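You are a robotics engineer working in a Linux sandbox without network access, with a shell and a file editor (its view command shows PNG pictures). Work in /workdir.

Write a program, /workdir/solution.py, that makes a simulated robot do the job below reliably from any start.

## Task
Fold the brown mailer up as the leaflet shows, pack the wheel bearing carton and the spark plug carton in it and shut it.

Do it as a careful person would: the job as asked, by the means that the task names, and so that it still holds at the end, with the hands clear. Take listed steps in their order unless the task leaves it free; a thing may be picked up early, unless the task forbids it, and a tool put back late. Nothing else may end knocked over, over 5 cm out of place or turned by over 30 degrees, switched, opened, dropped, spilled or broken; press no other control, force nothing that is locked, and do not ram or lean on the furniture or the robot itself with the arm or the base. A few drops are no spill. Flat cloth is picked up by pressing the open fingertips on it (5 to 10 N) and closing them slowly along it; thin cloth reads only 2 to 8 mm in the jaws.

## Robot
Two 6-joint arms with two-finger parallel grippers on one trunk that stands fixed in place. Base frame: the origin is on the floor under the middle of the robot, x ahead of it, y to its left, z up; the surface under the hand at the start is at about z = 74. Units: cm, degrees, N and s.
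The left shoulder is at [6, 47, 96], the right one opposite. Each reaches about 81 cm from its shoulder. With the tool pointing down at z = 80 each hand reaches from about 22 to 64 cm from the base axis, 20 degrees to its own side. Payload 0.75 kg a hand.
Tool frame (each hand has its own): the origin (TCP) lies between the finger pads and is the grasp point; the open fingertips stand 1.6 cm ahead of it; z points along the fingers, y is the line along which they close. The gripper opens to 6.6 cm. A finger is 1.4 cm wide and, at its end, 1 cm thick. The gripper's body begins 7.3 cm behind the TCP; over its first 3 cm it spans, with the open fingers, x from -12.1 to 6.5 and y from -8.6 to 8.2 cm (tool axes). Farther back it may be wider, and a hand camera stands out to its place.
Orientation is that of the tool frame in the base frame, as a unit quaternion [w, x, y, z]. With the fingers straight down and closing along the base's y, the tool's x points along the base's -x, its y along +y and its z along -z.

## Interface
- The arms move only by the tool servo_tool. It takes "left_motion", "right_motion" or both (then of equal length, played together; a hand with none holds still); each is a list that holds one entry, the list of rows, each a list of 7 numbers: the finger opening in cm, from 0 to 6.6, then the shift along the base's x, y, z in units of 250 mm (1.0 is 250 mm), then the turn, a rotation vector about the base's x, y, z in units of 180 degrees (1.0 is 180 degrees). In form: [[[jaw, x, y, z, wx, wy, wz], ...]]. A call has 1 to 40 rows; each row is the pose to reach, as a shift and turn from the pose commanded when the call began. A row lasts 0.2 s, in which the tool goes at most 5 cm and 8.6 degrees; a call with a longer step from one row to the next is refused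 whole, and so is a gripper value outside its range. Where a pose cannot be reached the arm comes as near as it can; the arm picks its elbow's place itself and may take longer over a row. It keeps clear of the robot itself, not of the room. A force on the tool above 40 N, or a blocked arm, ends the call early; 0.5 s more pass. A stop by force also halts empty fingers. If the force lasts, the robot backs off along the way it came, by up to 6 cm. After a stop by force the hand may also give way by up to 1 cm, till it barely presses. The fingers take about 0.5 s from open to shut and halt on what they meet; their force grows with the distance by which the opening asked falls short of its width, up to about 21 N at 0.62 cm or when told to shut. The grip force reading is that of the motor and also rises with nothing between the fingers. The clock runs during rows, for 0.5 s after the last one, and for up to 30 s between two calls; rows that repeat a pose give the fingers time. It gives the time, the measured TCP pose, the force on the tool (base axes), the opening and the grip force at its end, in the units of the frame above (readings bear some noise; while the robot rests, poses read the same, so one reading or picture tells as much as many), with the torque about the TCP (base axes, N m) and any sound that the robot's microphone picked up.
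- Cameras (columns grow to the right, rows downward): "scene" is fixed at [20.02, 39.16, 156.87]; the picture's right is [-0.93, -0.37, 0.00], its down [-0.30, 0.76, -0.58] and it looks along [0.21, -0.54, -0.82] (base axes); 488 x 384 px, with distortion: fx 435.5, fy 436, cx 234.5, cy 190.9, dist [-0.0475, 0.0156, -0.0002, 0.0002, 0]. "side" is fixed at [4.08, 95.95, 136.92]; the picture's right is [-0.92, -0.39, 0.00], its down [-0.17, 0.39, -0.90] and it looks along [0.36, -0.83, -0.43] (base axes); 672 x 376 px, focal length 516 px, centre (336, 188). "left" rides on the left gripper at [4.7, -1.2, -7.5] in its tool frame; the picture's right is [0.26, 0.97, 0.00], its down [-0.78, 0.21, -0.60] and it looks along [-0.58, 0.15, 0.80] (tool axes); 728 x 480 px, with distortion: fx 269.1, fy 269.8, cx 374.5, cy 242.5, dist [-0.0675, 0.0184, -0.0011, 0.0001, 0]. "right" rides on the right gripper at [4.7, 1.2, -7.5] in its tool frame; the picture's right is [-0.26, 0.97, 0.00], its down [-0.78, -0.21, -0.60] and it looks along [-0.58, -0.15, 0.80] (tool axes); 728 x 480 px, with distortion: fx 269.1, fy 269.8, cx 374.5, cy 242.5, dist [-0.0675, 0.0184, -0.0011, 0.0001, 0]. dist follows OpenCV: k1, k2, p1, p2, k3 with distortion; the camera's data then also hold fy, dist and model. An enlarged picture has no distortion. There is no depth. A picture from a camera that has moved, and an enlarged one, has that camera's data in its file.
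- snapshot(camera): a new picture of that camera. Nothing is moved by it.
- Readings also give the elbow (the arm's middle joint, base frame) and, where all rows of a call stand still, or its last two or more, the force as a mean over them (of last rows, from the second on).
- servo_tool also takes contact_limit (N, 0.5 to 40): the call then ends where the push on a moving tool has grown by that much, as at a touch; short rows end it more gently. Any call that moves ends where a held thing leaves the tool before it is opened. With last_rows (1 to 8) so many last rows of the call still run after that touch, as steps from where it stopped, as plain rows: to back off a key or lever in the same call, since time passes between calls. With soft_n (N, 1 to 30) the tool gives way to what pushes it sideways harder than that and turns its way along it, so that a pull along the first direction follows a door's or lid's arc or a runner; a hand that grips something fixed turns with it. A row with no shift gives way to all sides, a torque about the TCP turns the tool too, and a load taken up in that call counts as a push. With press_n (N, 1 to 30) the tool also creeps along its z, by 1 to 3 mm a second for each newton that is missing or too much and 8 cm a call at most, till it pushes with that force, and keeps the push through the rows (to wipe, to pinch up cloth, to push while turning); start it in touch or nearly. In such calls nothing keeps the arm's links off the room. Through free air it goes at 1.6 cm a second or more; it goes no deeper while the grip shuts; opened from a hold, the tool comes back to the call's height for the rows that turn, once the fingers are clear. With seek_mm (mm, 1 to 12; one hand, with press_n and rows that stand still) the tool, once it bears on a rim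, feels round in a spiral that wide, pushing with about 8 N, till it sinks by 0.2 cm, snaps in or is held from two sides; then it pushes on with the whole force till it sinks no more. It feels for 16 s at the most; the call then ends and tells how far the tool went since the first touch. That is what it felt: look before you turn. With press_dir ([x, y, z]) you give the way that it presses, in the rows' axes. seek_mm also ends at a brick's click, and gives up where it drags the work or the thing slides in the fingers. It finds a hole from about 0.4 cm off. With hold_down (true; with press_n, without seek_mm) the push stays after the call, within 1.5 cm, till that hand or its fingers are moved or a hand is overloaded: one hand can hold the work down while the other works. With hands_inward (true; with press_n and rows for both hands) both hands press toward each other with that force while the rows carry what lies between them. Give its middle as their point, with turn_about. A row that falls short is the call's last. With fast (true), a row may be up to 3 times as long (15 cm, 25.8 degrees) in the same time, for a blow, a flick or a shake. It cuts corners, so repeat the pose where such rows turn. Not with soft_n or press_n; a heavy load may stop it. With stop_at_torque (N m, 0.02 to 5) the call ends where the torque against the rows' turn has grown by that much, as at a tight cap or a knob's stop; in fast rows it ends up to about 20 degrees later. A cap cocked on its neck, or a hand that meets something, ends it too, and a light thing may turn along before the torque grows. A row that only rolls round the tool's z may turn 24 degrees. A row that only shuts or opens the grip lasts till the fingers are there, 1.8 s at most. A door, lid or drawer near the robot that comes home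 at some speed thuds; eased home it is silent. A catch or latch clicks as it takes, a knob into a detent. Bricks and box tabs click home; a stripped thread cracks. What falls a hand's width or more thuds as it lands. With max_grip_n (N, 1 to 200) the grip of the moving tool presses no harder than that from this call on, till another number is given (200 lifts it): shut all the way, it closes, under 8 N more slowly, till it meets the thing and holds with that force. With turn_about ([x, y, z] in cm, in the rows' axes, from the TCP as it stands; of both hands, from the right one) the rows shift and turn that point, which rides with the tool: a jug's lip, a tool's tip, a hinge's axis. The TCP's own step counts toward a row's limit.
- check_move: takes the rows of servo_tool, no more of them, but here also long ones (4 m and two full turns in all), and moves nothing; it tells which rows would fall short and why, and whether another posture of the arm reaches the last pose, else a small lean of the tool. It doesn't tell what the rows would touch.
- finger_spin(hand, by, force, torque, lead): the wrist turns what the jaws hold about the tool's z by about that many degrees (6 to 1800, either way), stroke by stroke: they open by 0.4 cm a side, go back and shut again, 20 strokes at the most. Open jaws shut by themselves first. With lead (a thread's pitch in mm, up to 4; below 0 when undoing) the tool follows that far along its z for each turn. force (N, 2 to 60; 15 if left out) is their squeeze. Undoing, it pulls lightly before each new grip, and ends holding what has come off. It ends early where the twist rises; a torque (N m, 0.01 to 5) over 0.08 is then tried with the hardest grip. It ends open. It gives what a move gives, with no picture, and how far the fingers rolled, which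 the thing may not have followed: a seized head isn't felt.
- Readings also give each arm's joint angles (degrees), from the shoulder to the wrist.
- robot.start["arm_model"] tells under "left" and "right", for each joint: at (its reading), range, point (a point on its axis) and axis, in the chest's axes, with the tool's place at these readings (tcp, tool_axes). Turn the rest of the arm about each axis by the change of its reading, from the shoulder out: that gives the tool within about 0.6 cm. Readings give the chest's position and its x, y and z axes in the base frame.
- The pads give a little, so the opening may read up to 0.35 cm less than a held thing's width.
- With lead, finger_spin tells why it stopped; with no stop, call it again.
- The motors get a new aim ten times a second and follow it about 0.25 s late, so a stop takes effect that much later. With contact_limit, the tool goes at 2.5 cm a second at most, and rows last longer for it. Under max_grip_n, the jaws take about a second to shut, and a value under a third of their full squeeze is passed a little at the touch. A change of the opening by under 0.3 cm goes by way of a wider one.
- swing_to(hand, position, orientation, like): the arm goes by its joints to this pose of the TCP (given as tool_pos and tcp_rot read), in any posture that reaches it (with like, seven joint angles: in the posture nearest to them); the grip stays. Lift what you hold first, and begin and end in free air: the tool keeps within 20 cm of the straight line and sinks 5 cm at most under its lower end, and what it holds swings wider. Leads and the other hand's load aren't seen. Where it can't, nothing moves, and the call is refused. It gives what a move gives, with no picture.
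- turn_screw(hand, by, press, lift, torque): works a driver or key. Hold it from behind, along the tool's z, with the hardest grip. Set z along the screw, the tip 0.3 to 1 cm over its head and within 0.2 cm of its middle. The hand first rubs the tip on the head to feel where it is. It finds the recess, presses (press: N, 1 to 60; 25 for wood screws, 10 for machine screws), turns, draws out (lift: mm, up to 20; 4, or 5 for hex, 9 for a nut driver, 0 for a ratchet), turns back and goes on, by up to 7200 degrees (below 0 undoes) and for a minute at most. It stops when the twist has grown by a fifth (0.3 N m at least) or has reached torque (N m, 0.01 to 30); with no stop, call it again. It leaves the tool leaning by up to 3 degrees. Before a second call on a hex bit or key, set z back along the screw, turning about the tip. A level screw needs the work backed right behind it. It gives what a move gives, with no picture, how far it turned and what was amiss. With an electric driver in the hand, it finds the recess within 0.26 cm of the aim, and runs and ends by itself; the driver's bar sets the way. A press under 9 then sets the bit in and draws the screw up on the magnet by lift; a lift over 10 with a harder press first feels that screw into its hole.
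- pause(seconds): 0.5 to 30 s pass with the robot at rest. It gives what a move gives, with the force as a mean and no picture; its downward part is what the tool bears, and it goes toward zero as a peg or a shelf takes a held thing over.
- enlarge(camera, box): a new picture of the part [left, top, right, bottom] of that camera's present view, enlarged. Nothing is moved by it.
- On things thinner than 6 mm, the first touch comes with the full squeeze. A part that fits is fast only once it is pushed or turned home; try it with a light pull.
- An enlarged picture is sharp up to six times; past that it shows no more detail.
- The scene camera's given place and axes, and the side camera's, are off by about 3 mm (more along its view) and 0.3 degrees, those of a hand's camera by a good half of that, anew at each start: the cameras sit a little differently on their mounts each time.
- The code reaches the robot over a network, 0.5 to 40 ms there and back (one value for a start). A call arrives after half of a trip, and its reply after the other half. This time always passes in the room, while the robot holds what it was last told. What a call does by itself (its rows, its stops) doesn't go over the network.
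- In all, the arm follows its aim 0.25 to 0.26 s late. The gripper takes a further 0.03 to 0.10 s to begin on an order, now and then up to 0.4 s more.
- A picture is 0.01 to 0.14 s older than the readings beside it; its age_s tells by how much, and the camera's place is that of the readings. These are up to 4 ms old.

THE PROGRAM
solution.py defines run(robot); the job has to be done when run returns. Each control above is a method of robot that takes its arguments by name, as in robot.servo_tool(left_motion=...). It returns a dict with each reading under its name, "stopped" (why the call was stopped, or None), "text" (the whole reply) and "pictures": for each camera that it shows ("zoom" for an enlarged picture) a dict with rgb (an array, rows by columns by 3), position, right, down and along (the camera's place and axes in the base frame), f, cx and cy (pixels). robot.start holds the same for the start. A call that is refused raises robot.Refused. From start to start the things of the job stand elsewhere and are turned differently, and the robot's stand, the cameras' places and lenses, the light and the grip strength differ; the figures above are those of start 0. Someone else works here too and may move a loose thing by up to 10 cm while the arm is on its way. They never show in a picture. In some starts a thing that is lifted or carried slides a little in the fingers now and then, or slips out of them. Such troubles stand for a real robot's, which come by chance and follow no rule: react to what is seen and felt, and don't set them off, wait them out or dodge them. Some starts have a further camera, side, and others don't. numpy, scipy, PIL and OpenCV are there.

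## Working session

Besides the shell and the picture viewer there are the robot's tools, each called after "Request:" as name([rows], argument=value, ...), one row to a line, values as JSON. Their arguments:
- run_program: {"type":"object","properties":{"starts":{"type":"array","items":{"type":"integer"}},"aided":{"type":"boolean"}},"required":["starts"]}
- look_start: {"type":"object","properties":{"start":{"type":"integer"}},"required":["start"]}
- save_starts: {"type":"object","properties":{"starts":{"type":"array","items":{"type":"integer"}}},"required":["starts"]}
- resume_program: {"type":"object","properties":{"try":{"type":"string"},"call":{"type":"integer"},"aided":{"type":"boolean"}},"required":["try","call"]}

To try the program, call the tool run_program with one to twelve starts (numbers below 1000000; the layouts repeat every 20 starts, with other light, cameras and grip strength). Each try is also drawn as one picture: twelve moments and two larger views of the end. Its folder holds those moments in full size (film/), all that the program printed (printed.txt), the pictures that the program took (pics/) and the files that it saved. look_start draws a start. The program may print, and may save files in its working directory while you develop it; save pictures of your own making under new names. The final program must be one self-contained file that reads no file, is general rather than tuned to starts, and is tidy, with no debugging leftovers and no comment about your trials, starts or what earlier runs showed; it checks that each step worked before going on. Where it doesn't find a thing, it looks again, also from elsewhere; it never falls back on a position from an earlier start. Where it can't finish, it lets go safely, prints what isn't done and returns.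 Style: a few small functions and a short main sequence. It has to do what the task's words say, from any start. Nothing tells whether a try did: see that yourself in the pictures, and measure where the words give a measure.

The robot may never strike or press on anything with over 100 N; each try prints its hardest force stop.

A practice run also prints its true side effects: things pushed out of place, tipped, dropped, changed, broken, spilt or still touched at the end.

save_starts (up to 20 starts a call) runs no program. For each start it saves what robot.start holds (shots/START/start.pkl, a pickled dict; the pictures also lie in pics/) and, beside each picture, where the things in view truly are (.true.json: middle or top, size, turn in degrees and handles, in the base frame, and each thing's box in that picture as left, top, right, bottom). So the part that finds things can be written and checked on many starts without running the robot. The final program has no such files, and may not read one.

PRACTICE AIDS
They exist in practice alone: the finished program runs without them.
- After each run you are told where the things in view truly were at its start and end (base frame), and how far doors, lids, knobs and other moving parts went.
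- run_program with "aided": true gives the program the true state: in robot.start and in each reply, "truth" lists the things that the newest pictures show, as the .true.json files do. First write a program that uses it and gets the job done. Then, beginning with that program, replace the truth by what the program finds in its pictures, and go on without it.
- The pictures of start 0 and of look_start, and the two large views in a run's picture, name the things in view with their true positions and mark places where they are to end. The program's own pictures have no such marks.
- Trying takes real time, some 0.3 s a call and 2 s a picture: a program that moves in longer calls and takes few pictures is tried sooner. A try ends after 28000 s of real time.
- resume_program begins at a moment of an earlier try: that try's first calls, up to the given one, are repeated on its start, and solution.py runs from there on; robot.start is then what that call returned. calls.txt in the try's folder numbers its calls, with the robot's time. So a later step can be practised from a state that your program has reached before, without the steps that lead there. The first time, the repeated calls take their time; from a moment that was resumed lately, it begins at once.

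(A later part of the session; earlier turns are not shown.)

```bash
cd /workdir; cat src/a_geometry.py src/c_motion.py
```

```text
"""Fold the brown mailer, pack the two cartons in it and shut it.

Lengths are in cm and angles in degrees. A pose is (point, rotation matrix) of the middle between
the fingertips. Mailer coordinates: u to its right, v toward the lid, z up, from the middle of its base.
"""
import re
from collections import namedtuple
from contextlib import suppress
from functools import partial
from itertools import product

import cv2
import numpy as np
from scipy.spatial.transform import Rotation

A = np.array
UP = A([0, 0, 1.0])
TABLE = 74.0
TIP = 1.6
SIDE = {'left': 1, 'right': -1}
HAND = {-1: 'left', 1: 'right'}
FLANGE = A([[0, 0, 1.0], [0, 1, 0], [-1, 0, 0]])


class Failed(Exception):
    """A step that could not be done."""


def norm(v):
    return np.linalg.norm(v, axis=-1)


def unit(v):
    return A(v, float) / norm(v)


def cs(angle):
    return np.cos(np.radians(angle)), np.sin(np.radians(angle))


def wrap(angle, period=360):
    return (angle + period / 2) % period - period / 2


def rot(vector):
    """Rotation matrix of a rotation vector."""
    return cv2.Rodrigues(np.radians(A(vector, float)))[0]


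def rotvec(R):
    return Rotation.from_matrix(R).as_rotvec(degrees=True)


def rx(angle):
    return rot([angle, 0, 0])


def ry(angle):
    return rot([0, angle, 0])


def rz(angle):
    return rot([0, 0, angle])


def frame(z, x):
    """Tool axes with the fingers along z and the camera side toward x."""
    z = unit(z)
    x = unit(A(x, float) - z * np.dot(x, z))
    return np.c_[x, np.cross(z, x), z]


def hom(p, R):
    T = np.eye(4)
    T[:3, :3], T[:3, 3] = R, p
    return T


def apply(T, points):
    return A(points, float) @ T[:3, :3].T + T[:3, 3]


def shoulder(hand):
    return A([6, 47.0 * SIDE[hand], 96])


def chain(hand, q):
    """Shoulder, elbow, wrist, joint axes and tool axes at joint angles q."""
    s = SIDE[hand]
    R1 = rz(-s * q[0])
    R3 = R1 @ ry(q[1] + q[2] - 90)
    R4 = R3 @ rx(-s * q[3])
    R = R4 @ ry(q[4]) @ rx(-s * q[5]) @ FLANGE
    elbow = shoulder(hand) + R1 @ ry(q[1]) @ [6, 0, 30]
    axes = A([-s * UP, R1[:, 1], R1[:, 1], -s * R3[:, 0], R4[:, 1], -s * R[:, 2]])
    return shoulder(hand), elbow, elbow + 30 * R3[:, 0], axes, R


def forward(hand, q):
    _, _, wrist, _, R = chain(hand, q)
    return wrist + (20 + TIP) * R[:, 2], R


def stretch(hand, p, R):
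    """Vector from the shoulder to the wrist."""
    return p - (20 + TIP) * R[:, 2] - shoulder(hand)


def inverse(hand, p, R):
    s, d, upper = SIDE[hand], stretch(hand, p, R), np.hypot(6, 30)
    span, heading = norm(d), np.degrees(np.arctan2(d[1], d[0]))
    cosines = [(span ** 2 + 36) / (2 * upper * span), (span ** 2 - upper ** 2 - 900) / (60 * upper)]
    lift, bend = np.degrees(np.arccos(np.clip(cosines, -1, 1)))
    q1, q2 = 78.69 - np.degrees(np.arcsin(d[2] / span)) - lift, bend + 11.31
    M = (rz(heading) @ ry(q1 + q2 - 90)).T @ R @ FLANGE.T
    wrist = [-s * np.arctan2(M[1, 0], -M[2, 0]), np.arccos(np.clip(M[0, 0], -1, 1)), -s * np.arctan2(M[0, 1], M[0, 2])]
    return np.r_[-s * heading, q1, q2, np.degrees(wrist)]


def strain(hand, p, R):
    """Near zero for a pose that the arm reaches with ease, and with the gripper clear of the robot's stand."""
    q, corners = inverse(hand, p, R), A([corner for box in hand_boxes(0)[:3] for corner in product(*box)]) @ R.T + p
    excess = [norm(stretch(hand, p, R)) - 57.5, (abs(q[5]) - 140) / 10, (abs(q[3]) - 100) / 10, (q[4] - 115) / 3,
              (25 - q[4]) / 5, 3 * np.minimum(19.5 - corners[:, 0], 85 - corners[:, 2]).max()]
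    return np.maximum(excess, 0).sum() + abs(q[5]) / 500


def natural(hand, p, lean=0):
    """Tool axes with an unrolled wrist and the fingers leaning away from the shoulder."""
    out = unit((p - shoulder(hand)) * [1, 1, 0])
    return rot(np.cross(out, UP) * lean) @ frame(-UP, -out)


def hand_boxes(jaw):
    """The gripper as boxes in tool axes: camera, body, fingers."""
    boxes = [((2.3, 6.5), (-2.6, 2.6), (-11.5, -8.7)), ((-2.3, 2.3), (-8, 8), (-11.3, -8.8)),
             ((-12.1, -7), (-2.3, 2.3), (-15, -10.8)), ((-7, 2.3), (-3, 3), (-15, -12)), ((-4, 4), (-4, 4), (-25, -12))]
    for s, (z0, z1, x, y) in product((-1, 1), ((-1.5, 0, .7, 1), (-3.2, -1.5, 1.3, 1.6), (-5, -3.2, 2, 2.4), (-8.8, -5, 2.8, 2.8))):
        boxes.append(((-x, x), sorted((s * jaw / 2, s * (jaw / 2 + y))), (z0, z1)))
    return A(boxes)


# The mailer's panels: parent, a point of the crease, the crease's axis and the outline in the flat blank.
THICK = 0.16


def mirrored(half):
    return half + [(-u, v) for u, v in half[::-1]]


def blank_panels():
    panels = {
        'base': (None, (0, 0), (1, 0), mirrored([(8.58, -4.6), (8.58, 4.6)])),
        'front': ('base', (0, -4.6), (-1, 0), mirrored([(.01, -9.4), (.6, -9.6), (.95, -10), (1.08, -10.45), (8.34, -10.45), (8.34, -4.6)])),
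        'back': ('base', (0, 4.6), (1, 0), mirrored([(8.34, 4.6), (8.34, 10.5)])),
        'lid': ('back', (0, 10.5), (1, 0), mirrored([(7.77, 10.5), (7.77, 19.45)])),
        'tuck': ('lid', (0, 19.45), (1, 0), mirrored([(7.36, 19.45), (7.36, 22.6), (7.18, 23.5), (6.7, 24.2), (6, 24.65), (5.2, 24.8)]))}
    for s, side in HAND.items():
        for name, parent, u, outline in (
                ('outer', 'base', 8.58, [(8.58, -4.65), (14.47, -4.65), (14.47, 4.65), (8.58, 4.65)]),
                ('top', side + ' outer', 14.47, [(14.47, -4.38), (14.96, -4.36), (14.96, 4.36), (14.47, 4.38)]),
                ('inner', side + ' top', 14.96, [(14.96, -4.36), (20.62, -4.08), (20.62, 4.08), (14.96, 4.36)]),
                ('front ear', 'front', 8.34, [(8.34, -10.3), (10, -10.22), (12.47, -8.75), (12.47, -5.2), (12.05, -4.8), (8.34, -4.8)]),
                ('back ear', 'back', 8.34, [(8.34, 4.8), (12.05, 4.8), (12.47, 5.2), (12.47, 8.75), (10, 10.22), (8.34, 10.3)]),
                ('wing', 'lid', 7.77, [(7.77, 10.7), (8.6, 10.85), (9.5, 11.2), (10.3, 11.7), (11.2, 12.4), (12, 13.3),
                                       (12.82, 14.45), (12.82, 17.15), (7.77, 18.95)])):
            panels[f'{side} {name}'] = (parent, (s * u, 0), (0, -s), [(s * a, b) for a, b in outline][::s])
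    return panels


PANELS = blank_panels()
CREASES = list(PANELS)[1:]


def place(state):
    """Each panel's transform from blank to base coordinates; state holds x, y, yaw and the creases' angles."""
    T = {'base': hom([state['x'], state['y'], TABLE + THICK / 2], rz(state['yaw']))}
    for name in CREASES:
        parent, at, axis, _ = PANELS[name]
        R, at = rot(A([*axis, 0]) * state.get(name, 0)), A([*at, 0])
        T[name] = T[parent] @ hom(at - R @ at, R)
    return T


def edge_points(name, spacing):
    """Points along a panel's outline, each with the outline's direction."""
    corners = A([(u, v, 0) for u, v in PANELS[name][3]])
    return [(a + (b - a) * t, unit(b - a)) for a, b in zip(corners, np.roll(corners, -1, 0))
            for t in np.linspace(0, 1, int(norm(b - a) / spacing) + 1, endpoint=False)]


EDGE_PANEL, EDGE, ALONG = map(A, zip(*[(i, *e) for i, name in enumerate(PANELS) for e in edge_points(name, .5)]))
RIM_PANEL, RIM, _ = map(A, zip(*[(i, *e) for i, name in enumerate(PANELS) for e in edge_points(name, 3)]))


def in_room(state, points, panel=EDGE_PANEL):
    """Blank points, each on its panel, in base coordinates."""
    T = A(list(place(state).values()))[panel]
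    return np.einsum('nij,nj->ni', T[:, :3, :3], points) + T[:, :3, 3]


# Moving

def subdivide(paths, step, turn):
    """Paths of (point, axes, jaw), cut alike into rows no longer than step and turn."""
    rows = [[] for _ in paths]
    for legs in zip(*(zip(path, path[1:]) for path in paths)):
        moves = [(b[0] - a[0], rotvec(b[1] @ a[1].T)) for a, b in legs]
        n = int(max(max(norm(shift) / step, norm(spin) / turn) for shift, spin in moves)) + 1
        for row, (a, b), (shift, spin) in zip(rows, legs, moves):
            row += [(a[0] + t * shift, rot(t * spin) @ a[1], b[2]) for t in np.arange(1, n + 1) / n]
    return rows


def bulge(R, direction=UP):
    """How far the shut fingertips stand out from their middle in a direction."""
    return .6 * abs(direction @ R[:, 0]) + .9 * abs(direction @ R[:, 1])


class Arm:
    """One arm. It makes up for its joints' errors, sag and friction, so that the fingertips go where they are told."""

    def __init__(self, cell, hand):
        self.cell, self.hand, self.slack, self.height = cell, hand, np.zeros(6), 0
        self.aside, self.load = A([35, 21 * SIDE[hand], TABLE + 22]), None
        self.command, self.jaw = reading(cell.reply, hand), np.clip(cell.reply[hand + '_opening'], 0, 6.6)
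        self.read(1)
        self.reset()

    def reset(self):
        self.goal, self.aim = self.pose(), self.joints

    def pose(self):
        p, R = forward(self.hand, self.joints + self.cell.cal[self.hand])
        return p + self.height * UP, R

    def friction(self, q):
        """Per joint, how far friction and weight keep it from its command."""
        out = norm((chain(self.hand, q)[2] - shoulder(self.hand))[:2])
        return A([.2, .34 + .019 * out, .42, .18, .3, .22]), A([0, .06 + .0305 * out, .27, 0, 0, 0])

    def command_for(self, q, slack):
        play, sag = self.friction(q)
        return forward(self.hand, q + play * slack - sag)

    def read(self, trust):
        """Take in the last reply; the motors' torques tell where the command lies."""
        reply, hand = self.cell.reply, self.hand
        self.joints, self.opening = inverse(hand, *reading(reply, hand)), reply[hand + '_opening']
        base, elbow, wrist, axes, _ = chain(hand, self.joints)
        levers = (wrist - A([base, base, elbow, wrist, wrist, wrist])) / 100
        torque = ((np.cross(levers, reply[hand + '_force']) + reply[hand + '_torque']) * axes).sum(1)
        slack = self.slack.copy()
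        slack[[1, 2, 4]] = (A([.8, .1, 0]) - torque[[1, 2, 4]]) / [2 * self.friction(self.joints)[0][1], 1.3, .29]
        (p, R), (p0, R0) = self.command_for(self.joints, slack), self.command
        self.command = p0 + trust * (p - p0), rot(trust * rotvec(R @ R0.T)) @ R0

    def complete(self, poses, length):
        """The path from the present goal on; what a pose leaves out stays as it is."""
        path = [(*self.goal, self.jaw)]
        for pose in poses:
            pose = pose if isinstance(pose, tuple) else (pose,)
            path.append(tuple(old if new is None else new for old, new in zip(path[-1], (*pose, None, None))))
        return path + path[-1:] * (length + 1 - len(path))

    def commands(self, plan, fine):
        """The commands that lead along a plan; a fine move first takes up the joints' friction."""
        commands = []
        for p, R, jaw in plan:
            q = inverse(self.hand, p - self.height * UP, R) - self.cell.cal[self.hand]
            slack = np.clip(self.slack + (q - self.aim) / .05, -1, 1)
            if fine and not commands:
                commands.append((*self.command_for(self.aim, .85 * slack + .15 * self.slack), jaw))
            commands.append((*self.command_for(q, slack), jaw))
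            self.slack, self.aim = slack, q
        return commands

    def row(self, p, R, jaw):
        p0, R0 = self.command
        shift = p - p0 - TIP * (R - R0)[:, 2]
        return [float(np.clip(jaw, 0, 6.6)), *(shift / 25).tolist(), *(rotvec(R @ R0.T) / 180).tolist()]

    def go(self, *poses, **options):
        self.cell.move({self: poses}, **options)

    def work(self, *poses, step=.5, **options):
        """Move slowly, in touch with something."""
        self.go(*poses, step=step, touching=True, **options)

    def grip(self, jaw):
        self.work((None, None, jaw), (None, None, jaw))

    def reach(self, *pose, step=1):
        """Go to a pose close by, and correct until the fingertips are there."""
        self.go(pose, step=step)
        for _ in range(3):
            if norm(self.goal[0] - self.pose()[0]) > .1:
                self.go(self.goal)

    def travel(self, p, R, jaw, over=0):
        """Go to a pose through free air, at least over cm above the table, turning the way the joints turn."""
        (start, R0), floor = self.goal, TABLE + over
        start, end = (np.r_[point[:2], max(point[2], floor)] for point in (start, p))
        q0, q1 = inverse(self.hand, start, R0), inverse(self.hand, end, R)
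        parts = np.linspace(0, 1, int(abs(q1 - q0).max() / 25) + 2)[1:]
        way = [(start + t * (end - start), forward(self.hand, q0 + t * (q1 - q0))[1], jaw) for t in parts]
        self.go(start, *way, (p, R), step=3.5, turn=8)

    def touch(self, p, depth):
        """From 3 cm above, press on a point of the table or the card."""
        for height in (1.6, .7):
            self.go(p + height * UP, step=.7)
        self.work(p - depth * UP, step=.4)

    def withdraw(self, length, jaw=3):
        """Open, and back off along the fingers."""
        p, R = self.goal
        self.go((p, R, jaw), (p, R, jaw), p - length * R[:, 2])

    def turn_aside(self, R, jaw):
        """Take on other axes at the waiting place, where the hand has room to turn."""
        if norm(self.goal[0] - self.aside) > .1:
            self.travel(self.aside, self.goal[1], self.jaw, 10)
        if norm(rotvec(R @ self.goal[1].T)) > 1:
            self.travel(self.aside, R, jaw)

    def watch(self):
        """Wait at the side, with the camera on the mailer."""
        self.turn_aside(rx(-24 * SIDE[self.hand]) @ frame(-UP, [0, SIDE[self.hand], 0]), 6.6)


class Cell:
    """The robot's arms and cameras."""

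    def __init__(self, robot):
        self.robot, self.reply, self.cal, self.clicks = robot, robot.start, new_calibration(), 0
        self.fixed = {name: picture for name, picture in robot.start['pictures'].items() if name not in SIDE}
        self.left, self.right = Arm(self, 'left'), Arm(self, 'right')
        self.arm = {-1: self.left, 1: self.right}

    def call(self, control, **arguments):
        try:
            self.reply = {**self.reply, **getattr(self.robot, control)(**arguments)}
        except self.robot.Refused as refusal:
            raise Failed(f'{control} was refused: {refusal}')
        self.clicks += any(line.startswith('heard') and 'click' in line for line in self.reply['text'].splitlines())
        return self.reply

    def move(self, paths, step=2, turn=6.5, touching=False, **options):
        """Play the arms' paths together. Card that slips between touching fingers does not end the move."""
        length = max(map(len, paths.values()))
        plans = subdivide([arm.complete(poses, length) for arm, poses in paths.items()], step, turn)
        pending = [arm.commands(plan, step < 1) for arm, plan in zip(paths, plans)]
        while pending[0]:
            pending = subdivide([[(*arm.command, arm.jaw), *rest] for arm, rest in zip(paths, pending)], 4.7, 8.4)
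            motions = {arm.hand + '_motion': [[arm.row(*pose) for pose in rest[:40]]] for arm, rest in zip(paths, pending)}
            reply = self.call('servo_tool', **motions, **options)
            slip = touching and re.search(r'row (\d+).*held thing left', reply['stopped'] or '')
            done = int(slip[1]) if slip else 40
            lost = bool(reply['stopped']) or 'short by' in reply['text']
            for arm, rest, plan in zip(paths, pending, plans):
                arm.command, arm.jaw, arm.goal = rest[:done][-1][:2], rest[:done][-1][2], plan[-1][:2]
                arm.slack = arm.slack * (not lost)
                arm.read(1 if lost else 0 if touching else .5)
                if reply['stopped'] and not slip:
                    arm.reset()
                elif lost or not touching:
                    arm.aim = arm.joints
            if reply['stopped'] and not slip:
                raise Failed(reply['stopped'])
            pending = [rest[done:] for rest in pending]

    def wait(self, seconds):
        self.call('pause', seconds=seconds)

    def view(self, camera, point=None, radius=25):
        """A new picture; that of a fixed camera is enlarged round a point, if one is given."""
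        if camera in SIDE or point is None:
            return View(camera, self.call('snapshot', camera=camera)['pictures'][camera], self.reply, self.cal)
        whole = View(camera, self.fixed[camera], self.reply, self.cal)
        size = A(whole.rgb.shape[1::-1])
        half = size / 2 * min(1, 2 * radius / whole.pixel_size(point) / size[1])
        middle = np.clip(whole.project(point), half, size - half)
        box = np.r_[middle - half, middle + half].astype(int).tolist()
        return View(camera, self.call('enlarge', camera=camera, box=box)['pictures']['zoom'], self.reply, self.cal)

    def views(self, point=None, radius=25, hands=SIDE):
        return [self.view(camera, point, radius) for camera in (*self.fixed, *hands)]
```

```bash
cd /workdir; cat src/b_vision.py; cat pr.sh odd.sh ed.py logs.py lib.py; ls dev2
```

```text
# Seeing

Carton = namedtuple('Carton', 'middle yaw size')


def reading(reply, hand):
    w, x, y, z = reply[hand + '_tcp_rot']
    R = Rotation.from_quat([x, y, z, w]).as_matrix()
    return A(reply[hand + '_tool_pos']) + TIP * R[:, 2], R


def sample(image, xy):
    """Interpolated values at pixel positions, NaN outside the picture."""
    flat = np.nan_to_num(xy).reshape(len(xy), -1, 2).astype('f')
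    values = cv2.remap(image, flat[..., 0], flat[..., 1], cv2.INTER_LINEAR, borderValue=(np.nan,) * 3)
    return values.reshape(xy.shape[:-1] + image.shape[2:])


def cardness(rgb):
    return (rgb[..., 0] - .6 * rgb[..., 1] - .4 * rgb[..., 2]) / (rgb.sum(-1) + 25)


def new_calibration():
    """Per camera its mounting error and the cardness of table and card; per arm its joints' errors."""
    keys = [*SIDE, *(camera + ' mount' for camera in ('scene', 'side', *SIDE))]
    return {key: np.zeros(6) for key in keys}


class View:
    """One picture with the robot's posture at that moment."""

    def __init__(self, camera, picture, reply, cal):
        self.camera, self.picture = camera, picture
        self.joints = {hand: inverse(hand, *reading(reply, hand)) for hand in SIDE}
        self.jaws = {hand: reply[hand + '_opening'] for hand in SIDE}
        self.mount = hom(picture['position'], np.c_[picture['right'], picture['down'], picture['along']])
        if camera in SIDE:
            self.mount = np.linalg.inv(hom(*reading(reply, camera))) @ self.mount
        self.rgb = cv2.GaussianBlur(picture['rgb'].astype('f'), (0, 0), .7)
        self.update(cal)

    def pose(self, cal):
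        error = cal[self.camera + ' mount']
        T = self.mount @ hom(error[:3], rot(error[3:]))
        return hom(*forward(self.camera, self.joints[self.camera] + cal[self.camera])) @ T if self.camera in SIDE else T

    def update(self, cal):
        """Work out the camera's place, the robot's pixels and how much each pixel looks like card (0 to 1)."""
        self.T, colour = self.pose(cal), cardness(self.rgb)
        self.robot = self.robot_mask(cal)
        table = np.median(colour)
        table, card = cal.get(self.camera + ' colours', (table, table + .12))
        share = (colour - table) / (card - table)
        self.card = np.clip(np.minimum(share, 2.8 - share), 0, 1).astype('f')
        self.evidence = cv2.resize((2 * self.card - 1) * (1 - self.robot), None, fx=.25, fy=.25, interpolation=cv2.INTER_AREA)

    def project(self, points, T=None):
        T, c = self.T if T is None else T, self.picture
        d = (points - T[:3, 3]) @ T[:3, :3]
        x, y = (d[..., i] / np.maximum(d[..., 2], .5) for i in (0, 1))
        k1, k2, p1, p2, _ = c.get('dist', np.zeros(5))
        r = np.minimum(x * x + y * y, 4)
        g = 1 + k1 * r + k2 * r * r
        x, y = x * g + 2 * p1 * x * y + p2 * (r + 2 * x * x), y * g + p1 * (r + 2 * y * y) + 2 * p2 * x * y
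        return np.clip(np.stack([x * c['f'] + c['cx'], y * c.get('fy', c['f']) + c['cy']], -1), -1e4, 1e4)

    def rays(self, pixels):
        c = self.picture
        K = A([[c['f'], 0, c['cx']], [0, c.get('fy', c['f']), c['cy']], [0, 0, 1]], float)
        xy = cv2.undistortPoints(A(pixels, float).reshape(-1, 1, 2), K, A(c.get('dist', np.zeros(5)), float))[:, 0]
        return np.c_[xy, np.ones(len(xy))] @ self.T[:3, :3].T

    def robot_mask(self, cal):
        height, width = self.rgb.shape[:2]
        grid = np.stack(np.meshgrid(np.arange(3, width, 6), np.arange(3, height, 6)), -1)
        rays, solids = self.rays(grid), [(np.eye(4), A([((-20, 19), (-60, 60), (80, 84))]))]
        for hand, q in self.joints.items():
            base, elbow, wrist, axes, _ = chain(hand, q + cal[hand])
            own = int(hand == self.camera)
            boxes = hand_boxes(self.jaws[hand])[own:] + A([-1, 1]) * (.15 if own else .7)
            solids.append((hom(*forward(hand, q + cal[hand])), boxes))
            for a, b in ((base - 13 * UP, base), (base, elbow), (elbow, wrist)):
                solids.append((hom(a, frame(b - a, axes[1])), A([((-5, 5), (-6, 6), (-4, norm(b - a) + 4))])))
        hit = np.zeros(len(rays), bool)
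        for T, boxes in solids:
            origin, slopes = (self.T[:3, 3] - T[:3, 3]) @ T[:3, :3], 1 / (rays @ T[:3, :3] + 1e-9)
            for box in boxes:
                a, b = (box[:, 0] - origin) * slopes, (box[:, 1] - origin) * slopes
                hit |= np.maximum(np.minimum(a, b).max(1), 0) < np.maximum(a, b).min(1)
        mask = cv2.dilate(hit.reshape(grid.shape[:2]).astype('f'), np.ones((2, 2)))
        return cv2.resize(mask, (width, height))

    def render(self, state, T=None, scale=1):
        """The mailer's silhouette."""
        T, room = self.T if T is None else T, in_room(state, RIM, RIM_PANEL) if isinstance(state, dict) else state
        mask = np.zeros(np.round(A(self.rgb.shape[:2]) * scale).astype(int), np.uint8)
        ahead = (room - T[:3, 3]) @ T[:3, 2] > 1
        pixels = np.round(((self.project(room[ahead], T) + .5) * scale - .5) * 8).astype(np.int32)
        cuts = np.searchsorted(RIM_PANEL[ahead], range(len(PANELS) + 1))
        for start, end in zip(cuts, cuts[1:]):
            if end > start + 2:
                cv2.fillPoly(mask, [pixels[start:end]], 1, shift=3)
        return mask

    def contour(self, state, T):
        """The edge points that lie on the silhouette: panel, blank point, pixel and outward normal."""
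        inner = EDGE + ALONG * .1
        room = in_room(state, inner)
        middle, ahead, beside, above = (self.project(in_room(state, inner + d), T) for d in
                                        (0, ALONG * .05, np.cross(ALONG, UP) * .05, UP * .05))
        normal = (ahead - middle)[:, ::-1] * [1, -1]
        normal *= (np.sign(((beside - middle) * normal).sum(1)) / (norm(normal) + 1e-9))[:, None]
        points = inner + np.sign(((above - middle) * normal).sum(1))[:, None] * UP * THICK / 2
        pixels = self.project(in_room(state, points), T)
        outside = pixels[:, None] + normal[:, None] * A([2, 4, 6])[:, None]
        covered = sample(self.render(state, T, 2).astype('f'), outside * 2 + .5).max(1) + sample(self.robot, outside).max(1)
        keep = (covered == 0) & ((room - T[:3, 3]) @ T[:3, 2] > 3)
        return EDGE_PANEL[keep], points[keep], pixels[keep], normal[keep]

    def match(self, state, T, reach):
        """The contour's points, each moved to the strongest card edge within reach (pixels)."""
        panel, points, pixels, normal = self.contour(state, T)
        if not len(panel):
            return panel, points, pixels, normal
        steps, k = np.arange(-reach - 3, reach + 4), np.arange(len(panel))
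        line = pixels[:, None] + normal[:, None] * steps[:, None]
        card = sample(self.card, line)
        drop = (card[:, 1:-5] + card[:, 2:-4] - card[:, 4:-2] - card[:, 5:-1]) / 2
        drop = np.nan_to_num(drop * (sample(self.robot, line)[:, 6:] == 0))
        best = np.argmax(drop * (1 - .4 * (steps[3:-3] / reach) ** 2), 1)
        i = np.clip(best, 1, 2 * reach - 1)
        bend = np.minimum(drop[k, i - 1] - 2 * drop[k, i] + drop[k, i + 1], -1e-6)
        shift = i - reach + np.clip((drop[k, i - 1] - drop[k, i + 1]) / 2 / bend, -1, 1)
        keep = (drop[k, best] > .25) & (best == i)
        return panel[keep], points[keep], (pixels + normal * shift[:, None])[keep], normal[keep]

    def pixel_size(self, point):
        return norm(point - self.T[:3, 3]) / self.picture['f']


def fit(views, known, spread, reaches):
    """Adjust the entries of known (mailer state and calibration) that spread names, so that the silhouettes fit.

    Returns the adjusted entries and the share of the expected contour that was found."""
    sigma = np.concatenate([np.atleast_1d(s) for s in spread.values()])
    cuts = np.cumsum([np.size(s) for s in spread.values()])[:-1]

    def varied(x):
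        parts = np.split(x * sigma, cuts)
        return {**known, **{key: known[key] + d.reshape(np.shape(known[key])) for key, d in zip(spread, parts)}}

    def misses(x, found):
        now = varied(x)
        panel, points, pixels, normal = map(np.concatenate, zip(*found))
        rooms = np.split(in_room(now, points, panel), np.cumsum([len(f[0]) for f in found])[:-1])
        return ((np.concatenate([v.project(r, v.pose(now)) for v, r in zip(views, rooms)]) - pixels) * normal).sum(1)

    x = np.zeros(len(sigma))
    for reach in reaches:
        now = varied(x)
        found = [v.match(now, v.pose(now), reach) for v in views]
        miss = misses(x, found)
        slope = np.stack([(misses(x + d * 1e-3, found) - miss) * 1e3 for d in np.eye(len(x))], 1)
        step = 0 * x
        for widen in np.linspace(3, 1, 10):
            scale = max(reach / 6, 1) * widen
            weight = .1 / (scale ** 2 + (miss + slope @ step) ** 2)
            step = -np.linalg.solve(slope.T * weight @ slope + np.eye(len(x)), slope.T @ (weight * miss) + x)
        x = x + step
    now = varied(x)
    expected = sum(len(v.contour(now, v.pose(now))[0]) for v in views)
    return now, (abs(misses(x, found)) < 2).sum() / (expected + 20)


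def search(views, expected, changed):
    """The state near the expected one whose silhouettes cover most card and least table."""
    middle = A([expected['x'], expected['y'], TABLE + 4])
    areas = [(4 * view.pixel_size(middle)) ** 2 for view in views]

    def score(state):
        room, change = in_room(state, RIM, RIM_PANEL), {key: abs(state[key] - expected[key]) for key in state}
        doubt = min(3 * np.hypot(change['x'], change['y']) + change['yaw'] / 2, 20)
        doubt += sum(min(change[name] / 12, 4) if name in changed else min(change[name] / 3, 10) for name in CREASES)
        return sum(area * np.vdot(view.render(room, scale=.25), view.evidence) for view, area in zip(views, areas)) - doubt

    state, names = expected, CREASES
    for steps in ((8, 4, 4, 2, 2, 1), (1, 1, .5)):
        for step in steps:
            moves = [move for move in product((0, -step, step), repeat=3) if np.count_nonzero(move) <= 1 + (step > 2)]
            state = max(({**state, 'x': state['x'] + x, 'y': state['y'] + y, 'yaw': state['yaw'] + 4 * turn} for x, y, turn in moves), key=score)
        for name in names:
            angles = range(0 if PANELS[name][0] == 'base' else -24, 145, 12)
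            angles = [expected[name], *(angle for angle in angles if name in changed or abs(angle - expected[name]) > 15)]
            state = max(({**state, name: angle} for angle in angles), key=score)
        names = [name for name in CREASES if state[name] != expected[name]]
    return state


def measure(views, expected, cal, changed):
    """The mailer's state, and the share of its contour that was found."""
    state = search(views, expected, changed)
    spread = {'x': .7, 'y': .7, 'yaw': 3, **{name: 8 if name in changed or state[name] != expected[name] else 2 for name in CREASES}}
    for view in views:
        spread[view.camera + ' mount'] = np.repeat((.06, .2) if view.camera in SIDE else (.03, .04), 3)
    known, agreement = fit(views, {**cal, **state}, spread, (12, 6, 3))
    return {key: float(known[key]) for key in state}, agreement


def ear_stands_out(view, state, name):
    """An ear before other card has no silhouette, so this goes by the brightness along its free edge."""
    free = (EDGE_PANEL == [*PANELS].index(name)) & (abs(EDGE[:, :2]) > [8.8, 5.2]).all(1)

    def contrast(angle):
        T = place({**state, name: angle})[name]
        at, ahead = (view.project(apply(T, EDGE[free] + d * ALONG[free])) for d in (0, .05))
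        normal = (ahead - at)[:, ::-1] * [1, -1] / norm(ahead - at)[:, None]
        shade = np.log(sample(view.rgb, at[:, None] + normal[:, None] * np.arange(-2, 3)[:, None]).sum(-1) + 30)
        return np.nan_to_num(np.minimum(np.ptp(shade, axis=1) / .2, 1), nan=.5).mean()

    return max(map(contrast, range(-10, 66, 3))) > max(map(contrast, range(77, 108, 3))) + .35


def find_blank(views):
    """Search the table for the flat blank; returns its state and the share of it that was seen."""
    xs, ys = np.arange(0, 85, .5), np.arange(-50, 50, .5)
    ground = np.stack([*np.meshgrid(xs, ys), np.full((len(ys), len(xs)), TABLE)], -1)
    votes = 0
    for view in views:
        evidence = np.maximum(2 * view.card - 1, view.robot - 1)
        votes = votes + np.nan_to_num(sample(evidence, view.project(ground))) * ((ground - view.T[:3, 3]) @ view.T[:3, 2] > 1)
    votes, best = np.clip(votes, -1, 1).astype('f'), (-1e9,)
    for yaw in range(-180, 180, 3):
        corners, shape = in_room({'x': 27, 'y': 27, 'yaw': yaw}, EDGE)[:, :2] * 2, np.zeros((109, 109), 'f')
        for i in range(len(PANELS)):
            cv2.fillPoly(shape, [np.round(corners[EDGE_PANEL == i]).astype(np.int32)], 1)
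        score = cv2.filter2D(votes, -1, shape, borderType=cv2.BORDER_CONSTANT) / shape.sum()
        row, column = np.unravel_index(score.argmax(), score.shape)
        best = max(best, (score.max(), xs[column], ys[row], yaw))
    return dict(dict.fromkeys(CREASES, 0.0), x=best[1], y=best[2], yaw=float(best[3])), best[0]


def learn_colours(views, state, cal):
    """Note for each camera how table and card look in it."""
    for camera in {view.camera for view in views}:
        table, card = [], []
        for view in (v for v in views if v.camera == camera):
            mask, colour, free = view.render(state), cardness(view.rgb), view.robot == 0
            table.append(colour[free & (cv2.dilate(mask, np.ones((25, 25))) > cv2.dilate(mask, np.ones((7, 7))))])
            card.append(colour[free & (cv2.erode(mask, np.ones((5, 5))) > 0)])
        table, card = np.concatenate(table), np.concatenate(card)
        if min(len(table), len(card)) > 200 and np.median(card) > np.median(table) + .05:
            cal[camera + ' colours'] = (np.median(table), np.median(card))
    for view in views:
        view.update(cal)


def calibrate(views, state, cal):
    """Fit the joints' and cameras' errors to pictures of the flat blank; returns the state and how well all agree."""
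    spread = {'x': 2, 'y': 2, 'yaw': 4}
    for camera in sorted({view.camera for view in views}):
        spread[camera + ' mount'] = np.full(6, .15 if camera in SIDE else .3)
        if camera in SIDE:
            spread[camera] = A([.6, .5, .5, 1.8, 1.8, 2.5])
    for reaches in ((40, 30, 20, 12), (12, 6, 4, 3)):
        zero = new_calibration()
        known, agreement = fit(views, {**cal, **state}, spread, reaches)
        state = {key: known[key] for key in state}
        cal.update({key: known[key] for key in zero})
        for view in views:
            view.update(cal)
        learn_colours(views, state, cal)
    return state, agreement


def blueness(rgb):
    return np.clip((rgb[..., 2] - rgb[..., 0]) / (rgb.sum(-1) + 25) / .08 - 1, 0, 1)


def redness(rgb):
    red, green, blue = np.moveaxis(rgb, -1, 0)
    return np.clip((red - green - np.maximum(green - blue, 0)) / (rgb.sum(-1) + 25) / .08 - .6, 0, 1)


def carton_score(views, marks, size, poses):
    """For each pose (x, y, yaw) of a carton: how well the marked pixels fill its outline, and its top's edges show."""
    half, height = A(size[:2]) / 2, size[2]
    rim, out = map(A, zip(*[((side + t * side[::-1]) * half, side) for side in A([(-1, 0), (1, 0), (0, -1), (0, 1)])
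                            for t in np.linspace(-.85, .85, int(half @ abs(side[::-1])) + 3)]))
    points = np.concatenate([np.c_[rim + d * out, np.full(len(rim), TABLE + z)] for z in (height, 0) for d in (-.2, .2)])
    (x, y, _), (c, s) = points.T, cs(poses[:, 2:])
    room, score = np.stack(np.broadcast_arrays(poses[:, :1] + c * x - s * y, poses[:, 1:2] + s * x + c * y, points[:, 2]), -1), 0
    for view, mark in zip(views, marks):
        pixels = view.project(room)
        inner, outer, *_ = np.split(np.log(sample(view.rgb, pixels) + 15), 4, 1)
        top, beside_top, foot, beside_foot = np.split(sample(mark, pixels), 4, 1)
        each = np.minimum(norm(inner - outer), .4) + (top + foot - np.minimum(beside_top, beside_foot)) / 2
        score = score + np.nan_to_num(each, nan=.5).mean(1) * min(.06 / view.pixel_size(room[0, 0]), 1) ** .5
    return score


def table_grid(height):
    return np.stack([*np.meshgrid(np.arange(19, 72, .5), np.arange(-46, 13, .5)), np.full((118, 106), TABLE + height)], -1)


def spot_carton(views, size, tint):
    """The place where a carton's colour shows most, or None."""
    ground, votes = table_grid(size[2]), 0
    for view in views:
        pixels = view.project(ground)
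        votes = votes + np.nan_to_num(np.maximum(sample(tint(view.rgb), pixels) - .15, -.15) * (1 - sample(view.robot, pixels)))
    votes = cv2.GaussianBlur(votes, (0, 0), 2.2)
    return ground.reshape(-1, 3)[votes.argmax()] if votes.max() > .15 else None


def find_carton(views, size, tint, expected=None):
    """A carton's place, or None. Its colour tells where to look; where glare hides that, the expected place does."""
    spot = spot_carton(views, size, tint)
    if spot is None and expected is None:
        return None
    ground, marks, pose = table_grid(0), [], (expected if spot is None else spot) * [1, 1, 0]
    for view in views:
        pale = np.where(view.robot > 0, np.nan, np.log(view.rgb.min(-1) + 15))
        around = sample(pale, view.project(ground[norm(ground[..., :2] - pose[:2]) < 9]))
        table = np.nanmedian(around) if np.isfinite(around).any() else np.inf
        marks.append(np.minimum(2 * tint(view.rgb) + np.maximum((pale - table) / .15 - .8, 0), 1))
    for shift, turn, n in ((3.5, 90, 15), (3, 15, 13), (.5, 8, 7), (.15, 3, 7)):
        poses = pose + A(list(product(*(np.linspace(-d, d, n) for d in (shift, shift, turn)))))
        pose = poses[carton_score(views, marks, size, poses).argmax()]
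    return Carton(A([*pose[:2], TABLE]), pose[2], size)
#!/bin/bash
# pr.sh runprefix : printed text without blanks
for d in /workdir/runs/$1*; do echo "######## $(basename $d)"; grep -v '^ *$' $d/printed.txt | cut -c1-${W-260}; done
#!/bin/bash
# odd.sh runprefix : failures, odd replies, vision errors
for d in /workdir/runs/$1*; do echo "## $(basename $d)"; grep -v '^ *$' $d/printed.txt | awk '/^=====/{s=$2; next} /heard: click/{next} /^[A-Za-z]|TEXT|!|None/{print s":"$0}' | grep -v "^17:.*$2" | sed -E 's/ +/ /g; s/\[[lr][^]]*\]//; s/\[\]//' | cut -c1-${W-150} | head -${N-12}; done
import sys
class F:
    def __init__(s,n): s.n='/workdir/src/'+n if '/' not in n else n; s.s=open(s.n).read()
    def rep(s,a,b):
        assert s.s.count(a)==1,(a,s.s.count(a)); s.s=s.s.replace(a,b); open(s.n,'w').write(s.s)
    def between(s,a,b,new):
        i=s.s.index(a); j=s.s.index(b,i) if b else len(s.s); s.s=s.s[:i]+new+s.s[j:]; open(s.n,'w').write(s.s)
exec(open('/workdir/lib.py').read())
def load(run):
    d=glob.glob(f'/workdir/runs/{run}')[0]; fs=sorted((f for f in glob.glob(d+'/pics/*.png') if '/000_' not in f),key=lambda f:int(os.path.basename(f).split('_')[0]))
    return pickle.load(open(d+'/log.pkl','rb')),fs
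def views_of(r,fs,cal=None):
    return [View(c,{**m,'rgb':cv2.imread(fs[i])[...,::-1]},rep,cal or r['cal']) for c,i,m,rep in r['views']]
import pickle,json,glob,sys,time,os
for f in sorted(glob.glob('/workdir/src/[ab]_*.py')): exec(open(f).read())
np.set_printoptions(precision=2,suppress=True,linewidth=200)
def shot(n):
    st=pickle.load(open(f'/workdir/shots/{n}/start.pkl','rb')); tr={}
    for f in glob.glob(f'/workdir/shots/{n}/pics/*.true.json'): tr.update({k['name']:k for k in json.load(open(f))['things']})
    return st,tr
def overlay(v,state=None):
    im=v.picture['rgb'][...,::-1].copy(); im[v.robot>.5]=im[v.robot>.5]//2+A([60,0,60],np.uint8)
    if state:
        for p in v.contour(state,v.T)[2]: cv2.circle(im,tuple(np.round(p).astype(int)),1,(0,0,255),-1)
    return im
def montage(ims,cols,W,name='/workdir/pics/m.png'):
    ims=[cv2.resize(i,None,fx=(s:=min(W/i.shape[1],W*.75/i.shape[0])),fy=s,interpolation=cv2.INTER_AREA if s<1 else cv2.INTER_CUBIC) for i in ims]; H=max(i.shape[0] for i in ims)
    out=np.zeros((H*((len(ims)+cols-1)//cols),W*cols,3),np.uint8)
    for k,i in enumerate(ims): out[k//cols*H:k//cols*H+i.shape[0],k%cols*W:k%cols*W+i.shape[1]]=i[:,:W]
    cv2.imwrite(name,out)
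aided.py
crops.py
cshow.py
ct.py
dry.py
et.py
hooks.py
stop.py
vt.py
x_hook.py
```

```bash
cd /workdir; W=170 ./pr.sh 050_start25 | sed -n '/===== 5/,$p' | head -120
```

```text
===== 5 raise_back[] call 182 t266
  look a95 t266 []  
  look a96 t273 [l0.1/5N/j0.0] x=36.7 
  look a94 t312 [r0.3/6N/j0.1] back=130 lid=10 Rwin=-11 x=35.4 
  .both t324 [l0.6/9N/j0.0 r0.3/3N/j0.1] lid=-2 back=142 
  .pressed t327 [l0.6/10N/j0.0 r0.3/13N/j4.0] Lbe=-7 Rwin=0 
  look a94 t362 [] back=87 lid=2 Lbe=-1 x=35.1 
===== 6 fold_ear[1, -1] call 228 t362
  look a92 t372 [l0.1/5N/j3.0] y=-1.5 
  look a87 t380 [l0.9/15N/j0.1] x=38.0 y=0.8 yaw=-89 
  look a94 t413 [l0.9/8N/j0.1] Rfe=90 
===== 7 fold_ear[1, 1] call 254 t413
  look a94 t446 [l0.9/8N/j0.1] Rbe=90 x=38.5 !Rbe=55
fold_ear [1, 1]: the right back ear crease stands at 45 degrees
  look a92 t461 [] Rbe=60 
===== 7 fold_ear[1, 1] call 276 t461
  look a96 t472 [l0.2/7N/j3.0]  
  look a94 t480 [l0.9/18N/j0.1] x=37.6 
  look a95 t514 [l0.9/14N/j0.1] back=82 Rbe=90 
===== 8 fold_ear[-1, -1] call 304 t514
  look a93 t527 [] Lbe=-5 
  look a91 t537 [r0.1/5N/j3.0]  
  look a90 t545 [r0.8/16N/j0.1] y=-4.0 
  look a90 t578 [r0.8/11N/j0.1] Lfe=92 
===== 9 fold_ear[-1, 1] call 338 t578
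  look a90 t612 [r0.8/10N/j0.1] Lbe=93 
===== 10 raise_side[-1] call 350 t612
  look a87 t648 [r0.7/14N/j0.2] Lout=47 
===== 11 roll_side[-1] call 363 t648
  .pushed t658 [l0.2/16N/j0.0 r0.7/13N/j0.2] Ltop=5 back=92 x=38.0 
  .before t674 [l0.1/5N/j0.0 r0.7/11N/j0.2] back=79 
  .down 12 t690 [l1.2/20N/j0.6 r0.7/13N/j0.2] Ltop=82 Lout=90 Linn=99 
  .down 20 t696 [l2.0/40N/j0.6 r0.7/13N/j0.2] x=38.3 yaw=-91 
  .top pressed t703 [l1.5/23N/j0.0 r0.7/11N/j0.2] Linn=94 
  .top pressed t708 [l1.5/23N/j0.0 r0.7/12N/j0.2] Ltop=86 
  look a89 t716 [r0.7/11N/j0.2] Ltop=52 Linn=50 y=-4.3 !Ltop=82 !Linn=97
  # latched None
roll_side [-1]: the left top crease stands at 52 degrees
  look a94 t731 []  !Ltop=82
===== 11 roll_side[-1] call 416 t731
  look a91 t741 [r0.2/5N/j3.0]  !Ltop=82
  look a90 t748 [r0.7/8N/j0.1] x=37.6 y=-3.9 !Ltop=82 !Linn=97
  .pushed t758 [l0.1/16N/j0.0 r0.7/10N/j0.1] Ltop=82 back=91 Linn=97 y=-3.5 
  TEXT t774 ['left hand out of reach, approached as far as the arm can: row 6 (row 6: joint 6 at its end (1 is at the shoulder); short by 2.1 cm and 1.0 degrees)']
  .before t774 [l1.7/12N/j6.6 r0.7/9N/j0.1]  
  TEXT t775 ['left hand out of reach, approached as far as the arm can: row 1 (row 1: joint 6 at its end (1 is at the shoulder); short by 2.4 cm and 0.0 degrees)']
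  TEXT t776 ['left hand out of reach, approached as far as the arm can: row 3 (row 3: joint 6 at its end (1 is at the shoulder); short by 2.4 cm and 1.0 degrees)']
  TEXT t780 ['heard: click', 'stopped in row 10 (left hand): the force on the tool passed its limit at 41 N (the readings are from after the stop); the commanded pose is 
  .down 12 t780 [l0.0/4N/j0.0 r0.7/3N/j0.1] Ltop=87 Linn=92 x=38.6 y=-4.3 
  look a30 t790 [r0.7/5N/j0.1] back=80 Lout=57 x=38.3 y=-7.0 e-0.0,-3.6,0 !Rout=12 !Lout=90 !back=91
roll_side [-1]: the mailer is not seen well enough
  look a96 t804 [] front=92 back=89 Lout=91 Lfe=86 x=37.7 y=-3.8 
===== 11 roll_side[-1] call 465 t804
  look a94 t814 [r0.2/5N/j3.0]  
  look a91 t820 [r0.7/14N/j0.1] front=87 
  .pushed t829 [l0.1/16N/j0.0 r0.7/13N/j0.1] Lwin=4 
  TEXT t844 ['left hand out of reach, approached as far as the arm can: row 6 (row 6: joint 6 at its end (1 is at the shoulder); short by 1.2 cm and 1.0 degrees)']
  .before t844 [l1.2/7N/j6.6 r0.7/11N/j0.1] Lwin=-0 
  TEXT t845 ['left hand out of reach, approached as far as the arm can: row 1 (row 1: joint 6 at its end (1 is at the shoulder); short by 1.2 cm and 1.0 degrees)']
  TEXT t846 ['left hand out of reach, approached as far as the arm can: row 2 (row 2: joint 6 at its end (1 is at the shoulder); short by 1.1 cm and 1.0 degrees)']
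  TEXT t850 ['stopped in row 5 (left hand): the force on the tool passed its limit at 40 N (the readings are from after the stop); the commanded pose is now the measured 
  .down 12 t850 [l0.0/9N/j0.0 r0.7/3N/j0.1] x=38.6 y=-4.3 
  TEXT t852 ['stopped in row 7 (left hand): the force on the tool passed its limit at 40 N (the readings are from after the stop); the commanded pose is now the measured 
roll_side [-1]: stopped in row 7 (left hand): the force on the tool passed its limit at 40 N (the readings are from after the stop); the commanded pose is now the measure
  look a96 t874 [] Rout=5 Rtop=8 x=38.1 y=-3.6 yaw=-89 
===== 11 roll_side[-1] call 512 t874
  look a94 t884 [r0.2/5N/j3.0] front=92 Rinn=-4 
  look a85 t890 [r0.7/13N/j0.1] front=86 x=37.4 
  .pushed t899 [l0.1/16N/j0.0 r0.7/12N/j0.1] Rtop=1 Lwin=6 
  TEXT t915 ['left hand out of reach, approached as far as the arm can: row 6 (row 6: joint 6 at its end (1 is at the shoulder); short by 2.0 cm and 0.0 degrees)']
  .before t915 [l1.6/11N/j6.6 r0.7/11N/j0.1] Lwin=1 
  TEXT t916 ['left hand out of reach, approached as far as the arm can: row 1 (row 1: joint 6 at its end (1 is at the shoulder); short by 1.0 cm and 1.0 degrees)']
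  TEXT t917 ['left hand out of reach, approached as far as the arm can: row 2 (row 2: joint 6 at its end (1 is at the shoulder); short by 1.0 cm and 1.0 degrees)']
  TEXT t921 ['stopped in row 10 (left hand): the force on the tool passed its limit at 40 N (the readings are from after the stop); the commanded pose is now the measured
  .down 12 t921 [l0.0/4N/j0.0 r0.7/4N/j0.1] x=38.5 y=-4.4 yaw=-93 
  TEXT t923 ['stopped in row 8 (left hand): the force on the tool passed its limit at 40 N (the readings are from after the stop); the commanded pose is now the measured 
roll_side [-1]: stopped in row 8 (left hand): the force on the tool passed its limit at 40 N (the readings are from after the stop); the commanded pose is now the measure
  look a96 t946 [] front=91 Ltop=81 Rtop=10 Rbe=94 x=38.0 y=-3.9 yaw=-90 !Rbe=87 !Lfe=89
===== 11 roll_side[-1] call 559 t946
  look a94 t956 [r0.2/4N/j3.0]  !Rbe=87 !Lfe=89
  look a92 t964 [r0.7/15N/j0.1] x=37.4 !Rbe=87
  .pushed t973 [l0.2/15N/j0.0 r0.7/13N/j0.1] Rtop=1 Ltop=87 Rbe=87 Lwin=8 y=-3.6 
  TEXT t988 ['left hand out of reach, approached as far as the arm can: row 6 (row 6: joint 6 at its end (1 is at the shoulder); short by 1.2 cm and 1.0 degrees)']
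  .before t988 [l0.9/10N/j6.5 r0.7/11N/j0.1] Lwin=1 
  TEXT t989 ['left hand out of reach, approached as far as the arm can: row 1 (row 1: joint 6 at its end (1 is at the shoulder); short by 1.1 cm and 1.0 degrees)']
  TEXT t990 ['left hand out of reach, approached as far as the arm can: row 2 (row 2: joint 6 at its end (1 is at the shoulder); short by 1.1 cm and 1.0 degrees)']
  TEXT t992 ['stopped in row 7 (left hand): the force on the tool passed its limit at 40 N (the readings are from after the stop); the commanded pose is now the measured 
roll_side [-1]: stopped in row 7 (left hand): the force on the tool passed its limit at 40 N (the readings are from after the stop); the commanded pose is now the measure
  look a95 t1015 [] Ltop=77 Lbe=89 Rtop=8 Rbe=95 x=38.0 !Rbe=87 !Lfe=89
Not done: roll_side [-1], raise_side [1], roll_side [1], pack ['wheel bearing carton'], pack ['spark plug carton'], fold_tuck [-1], fold_wing [-1], fold_wing [1], shut []
```

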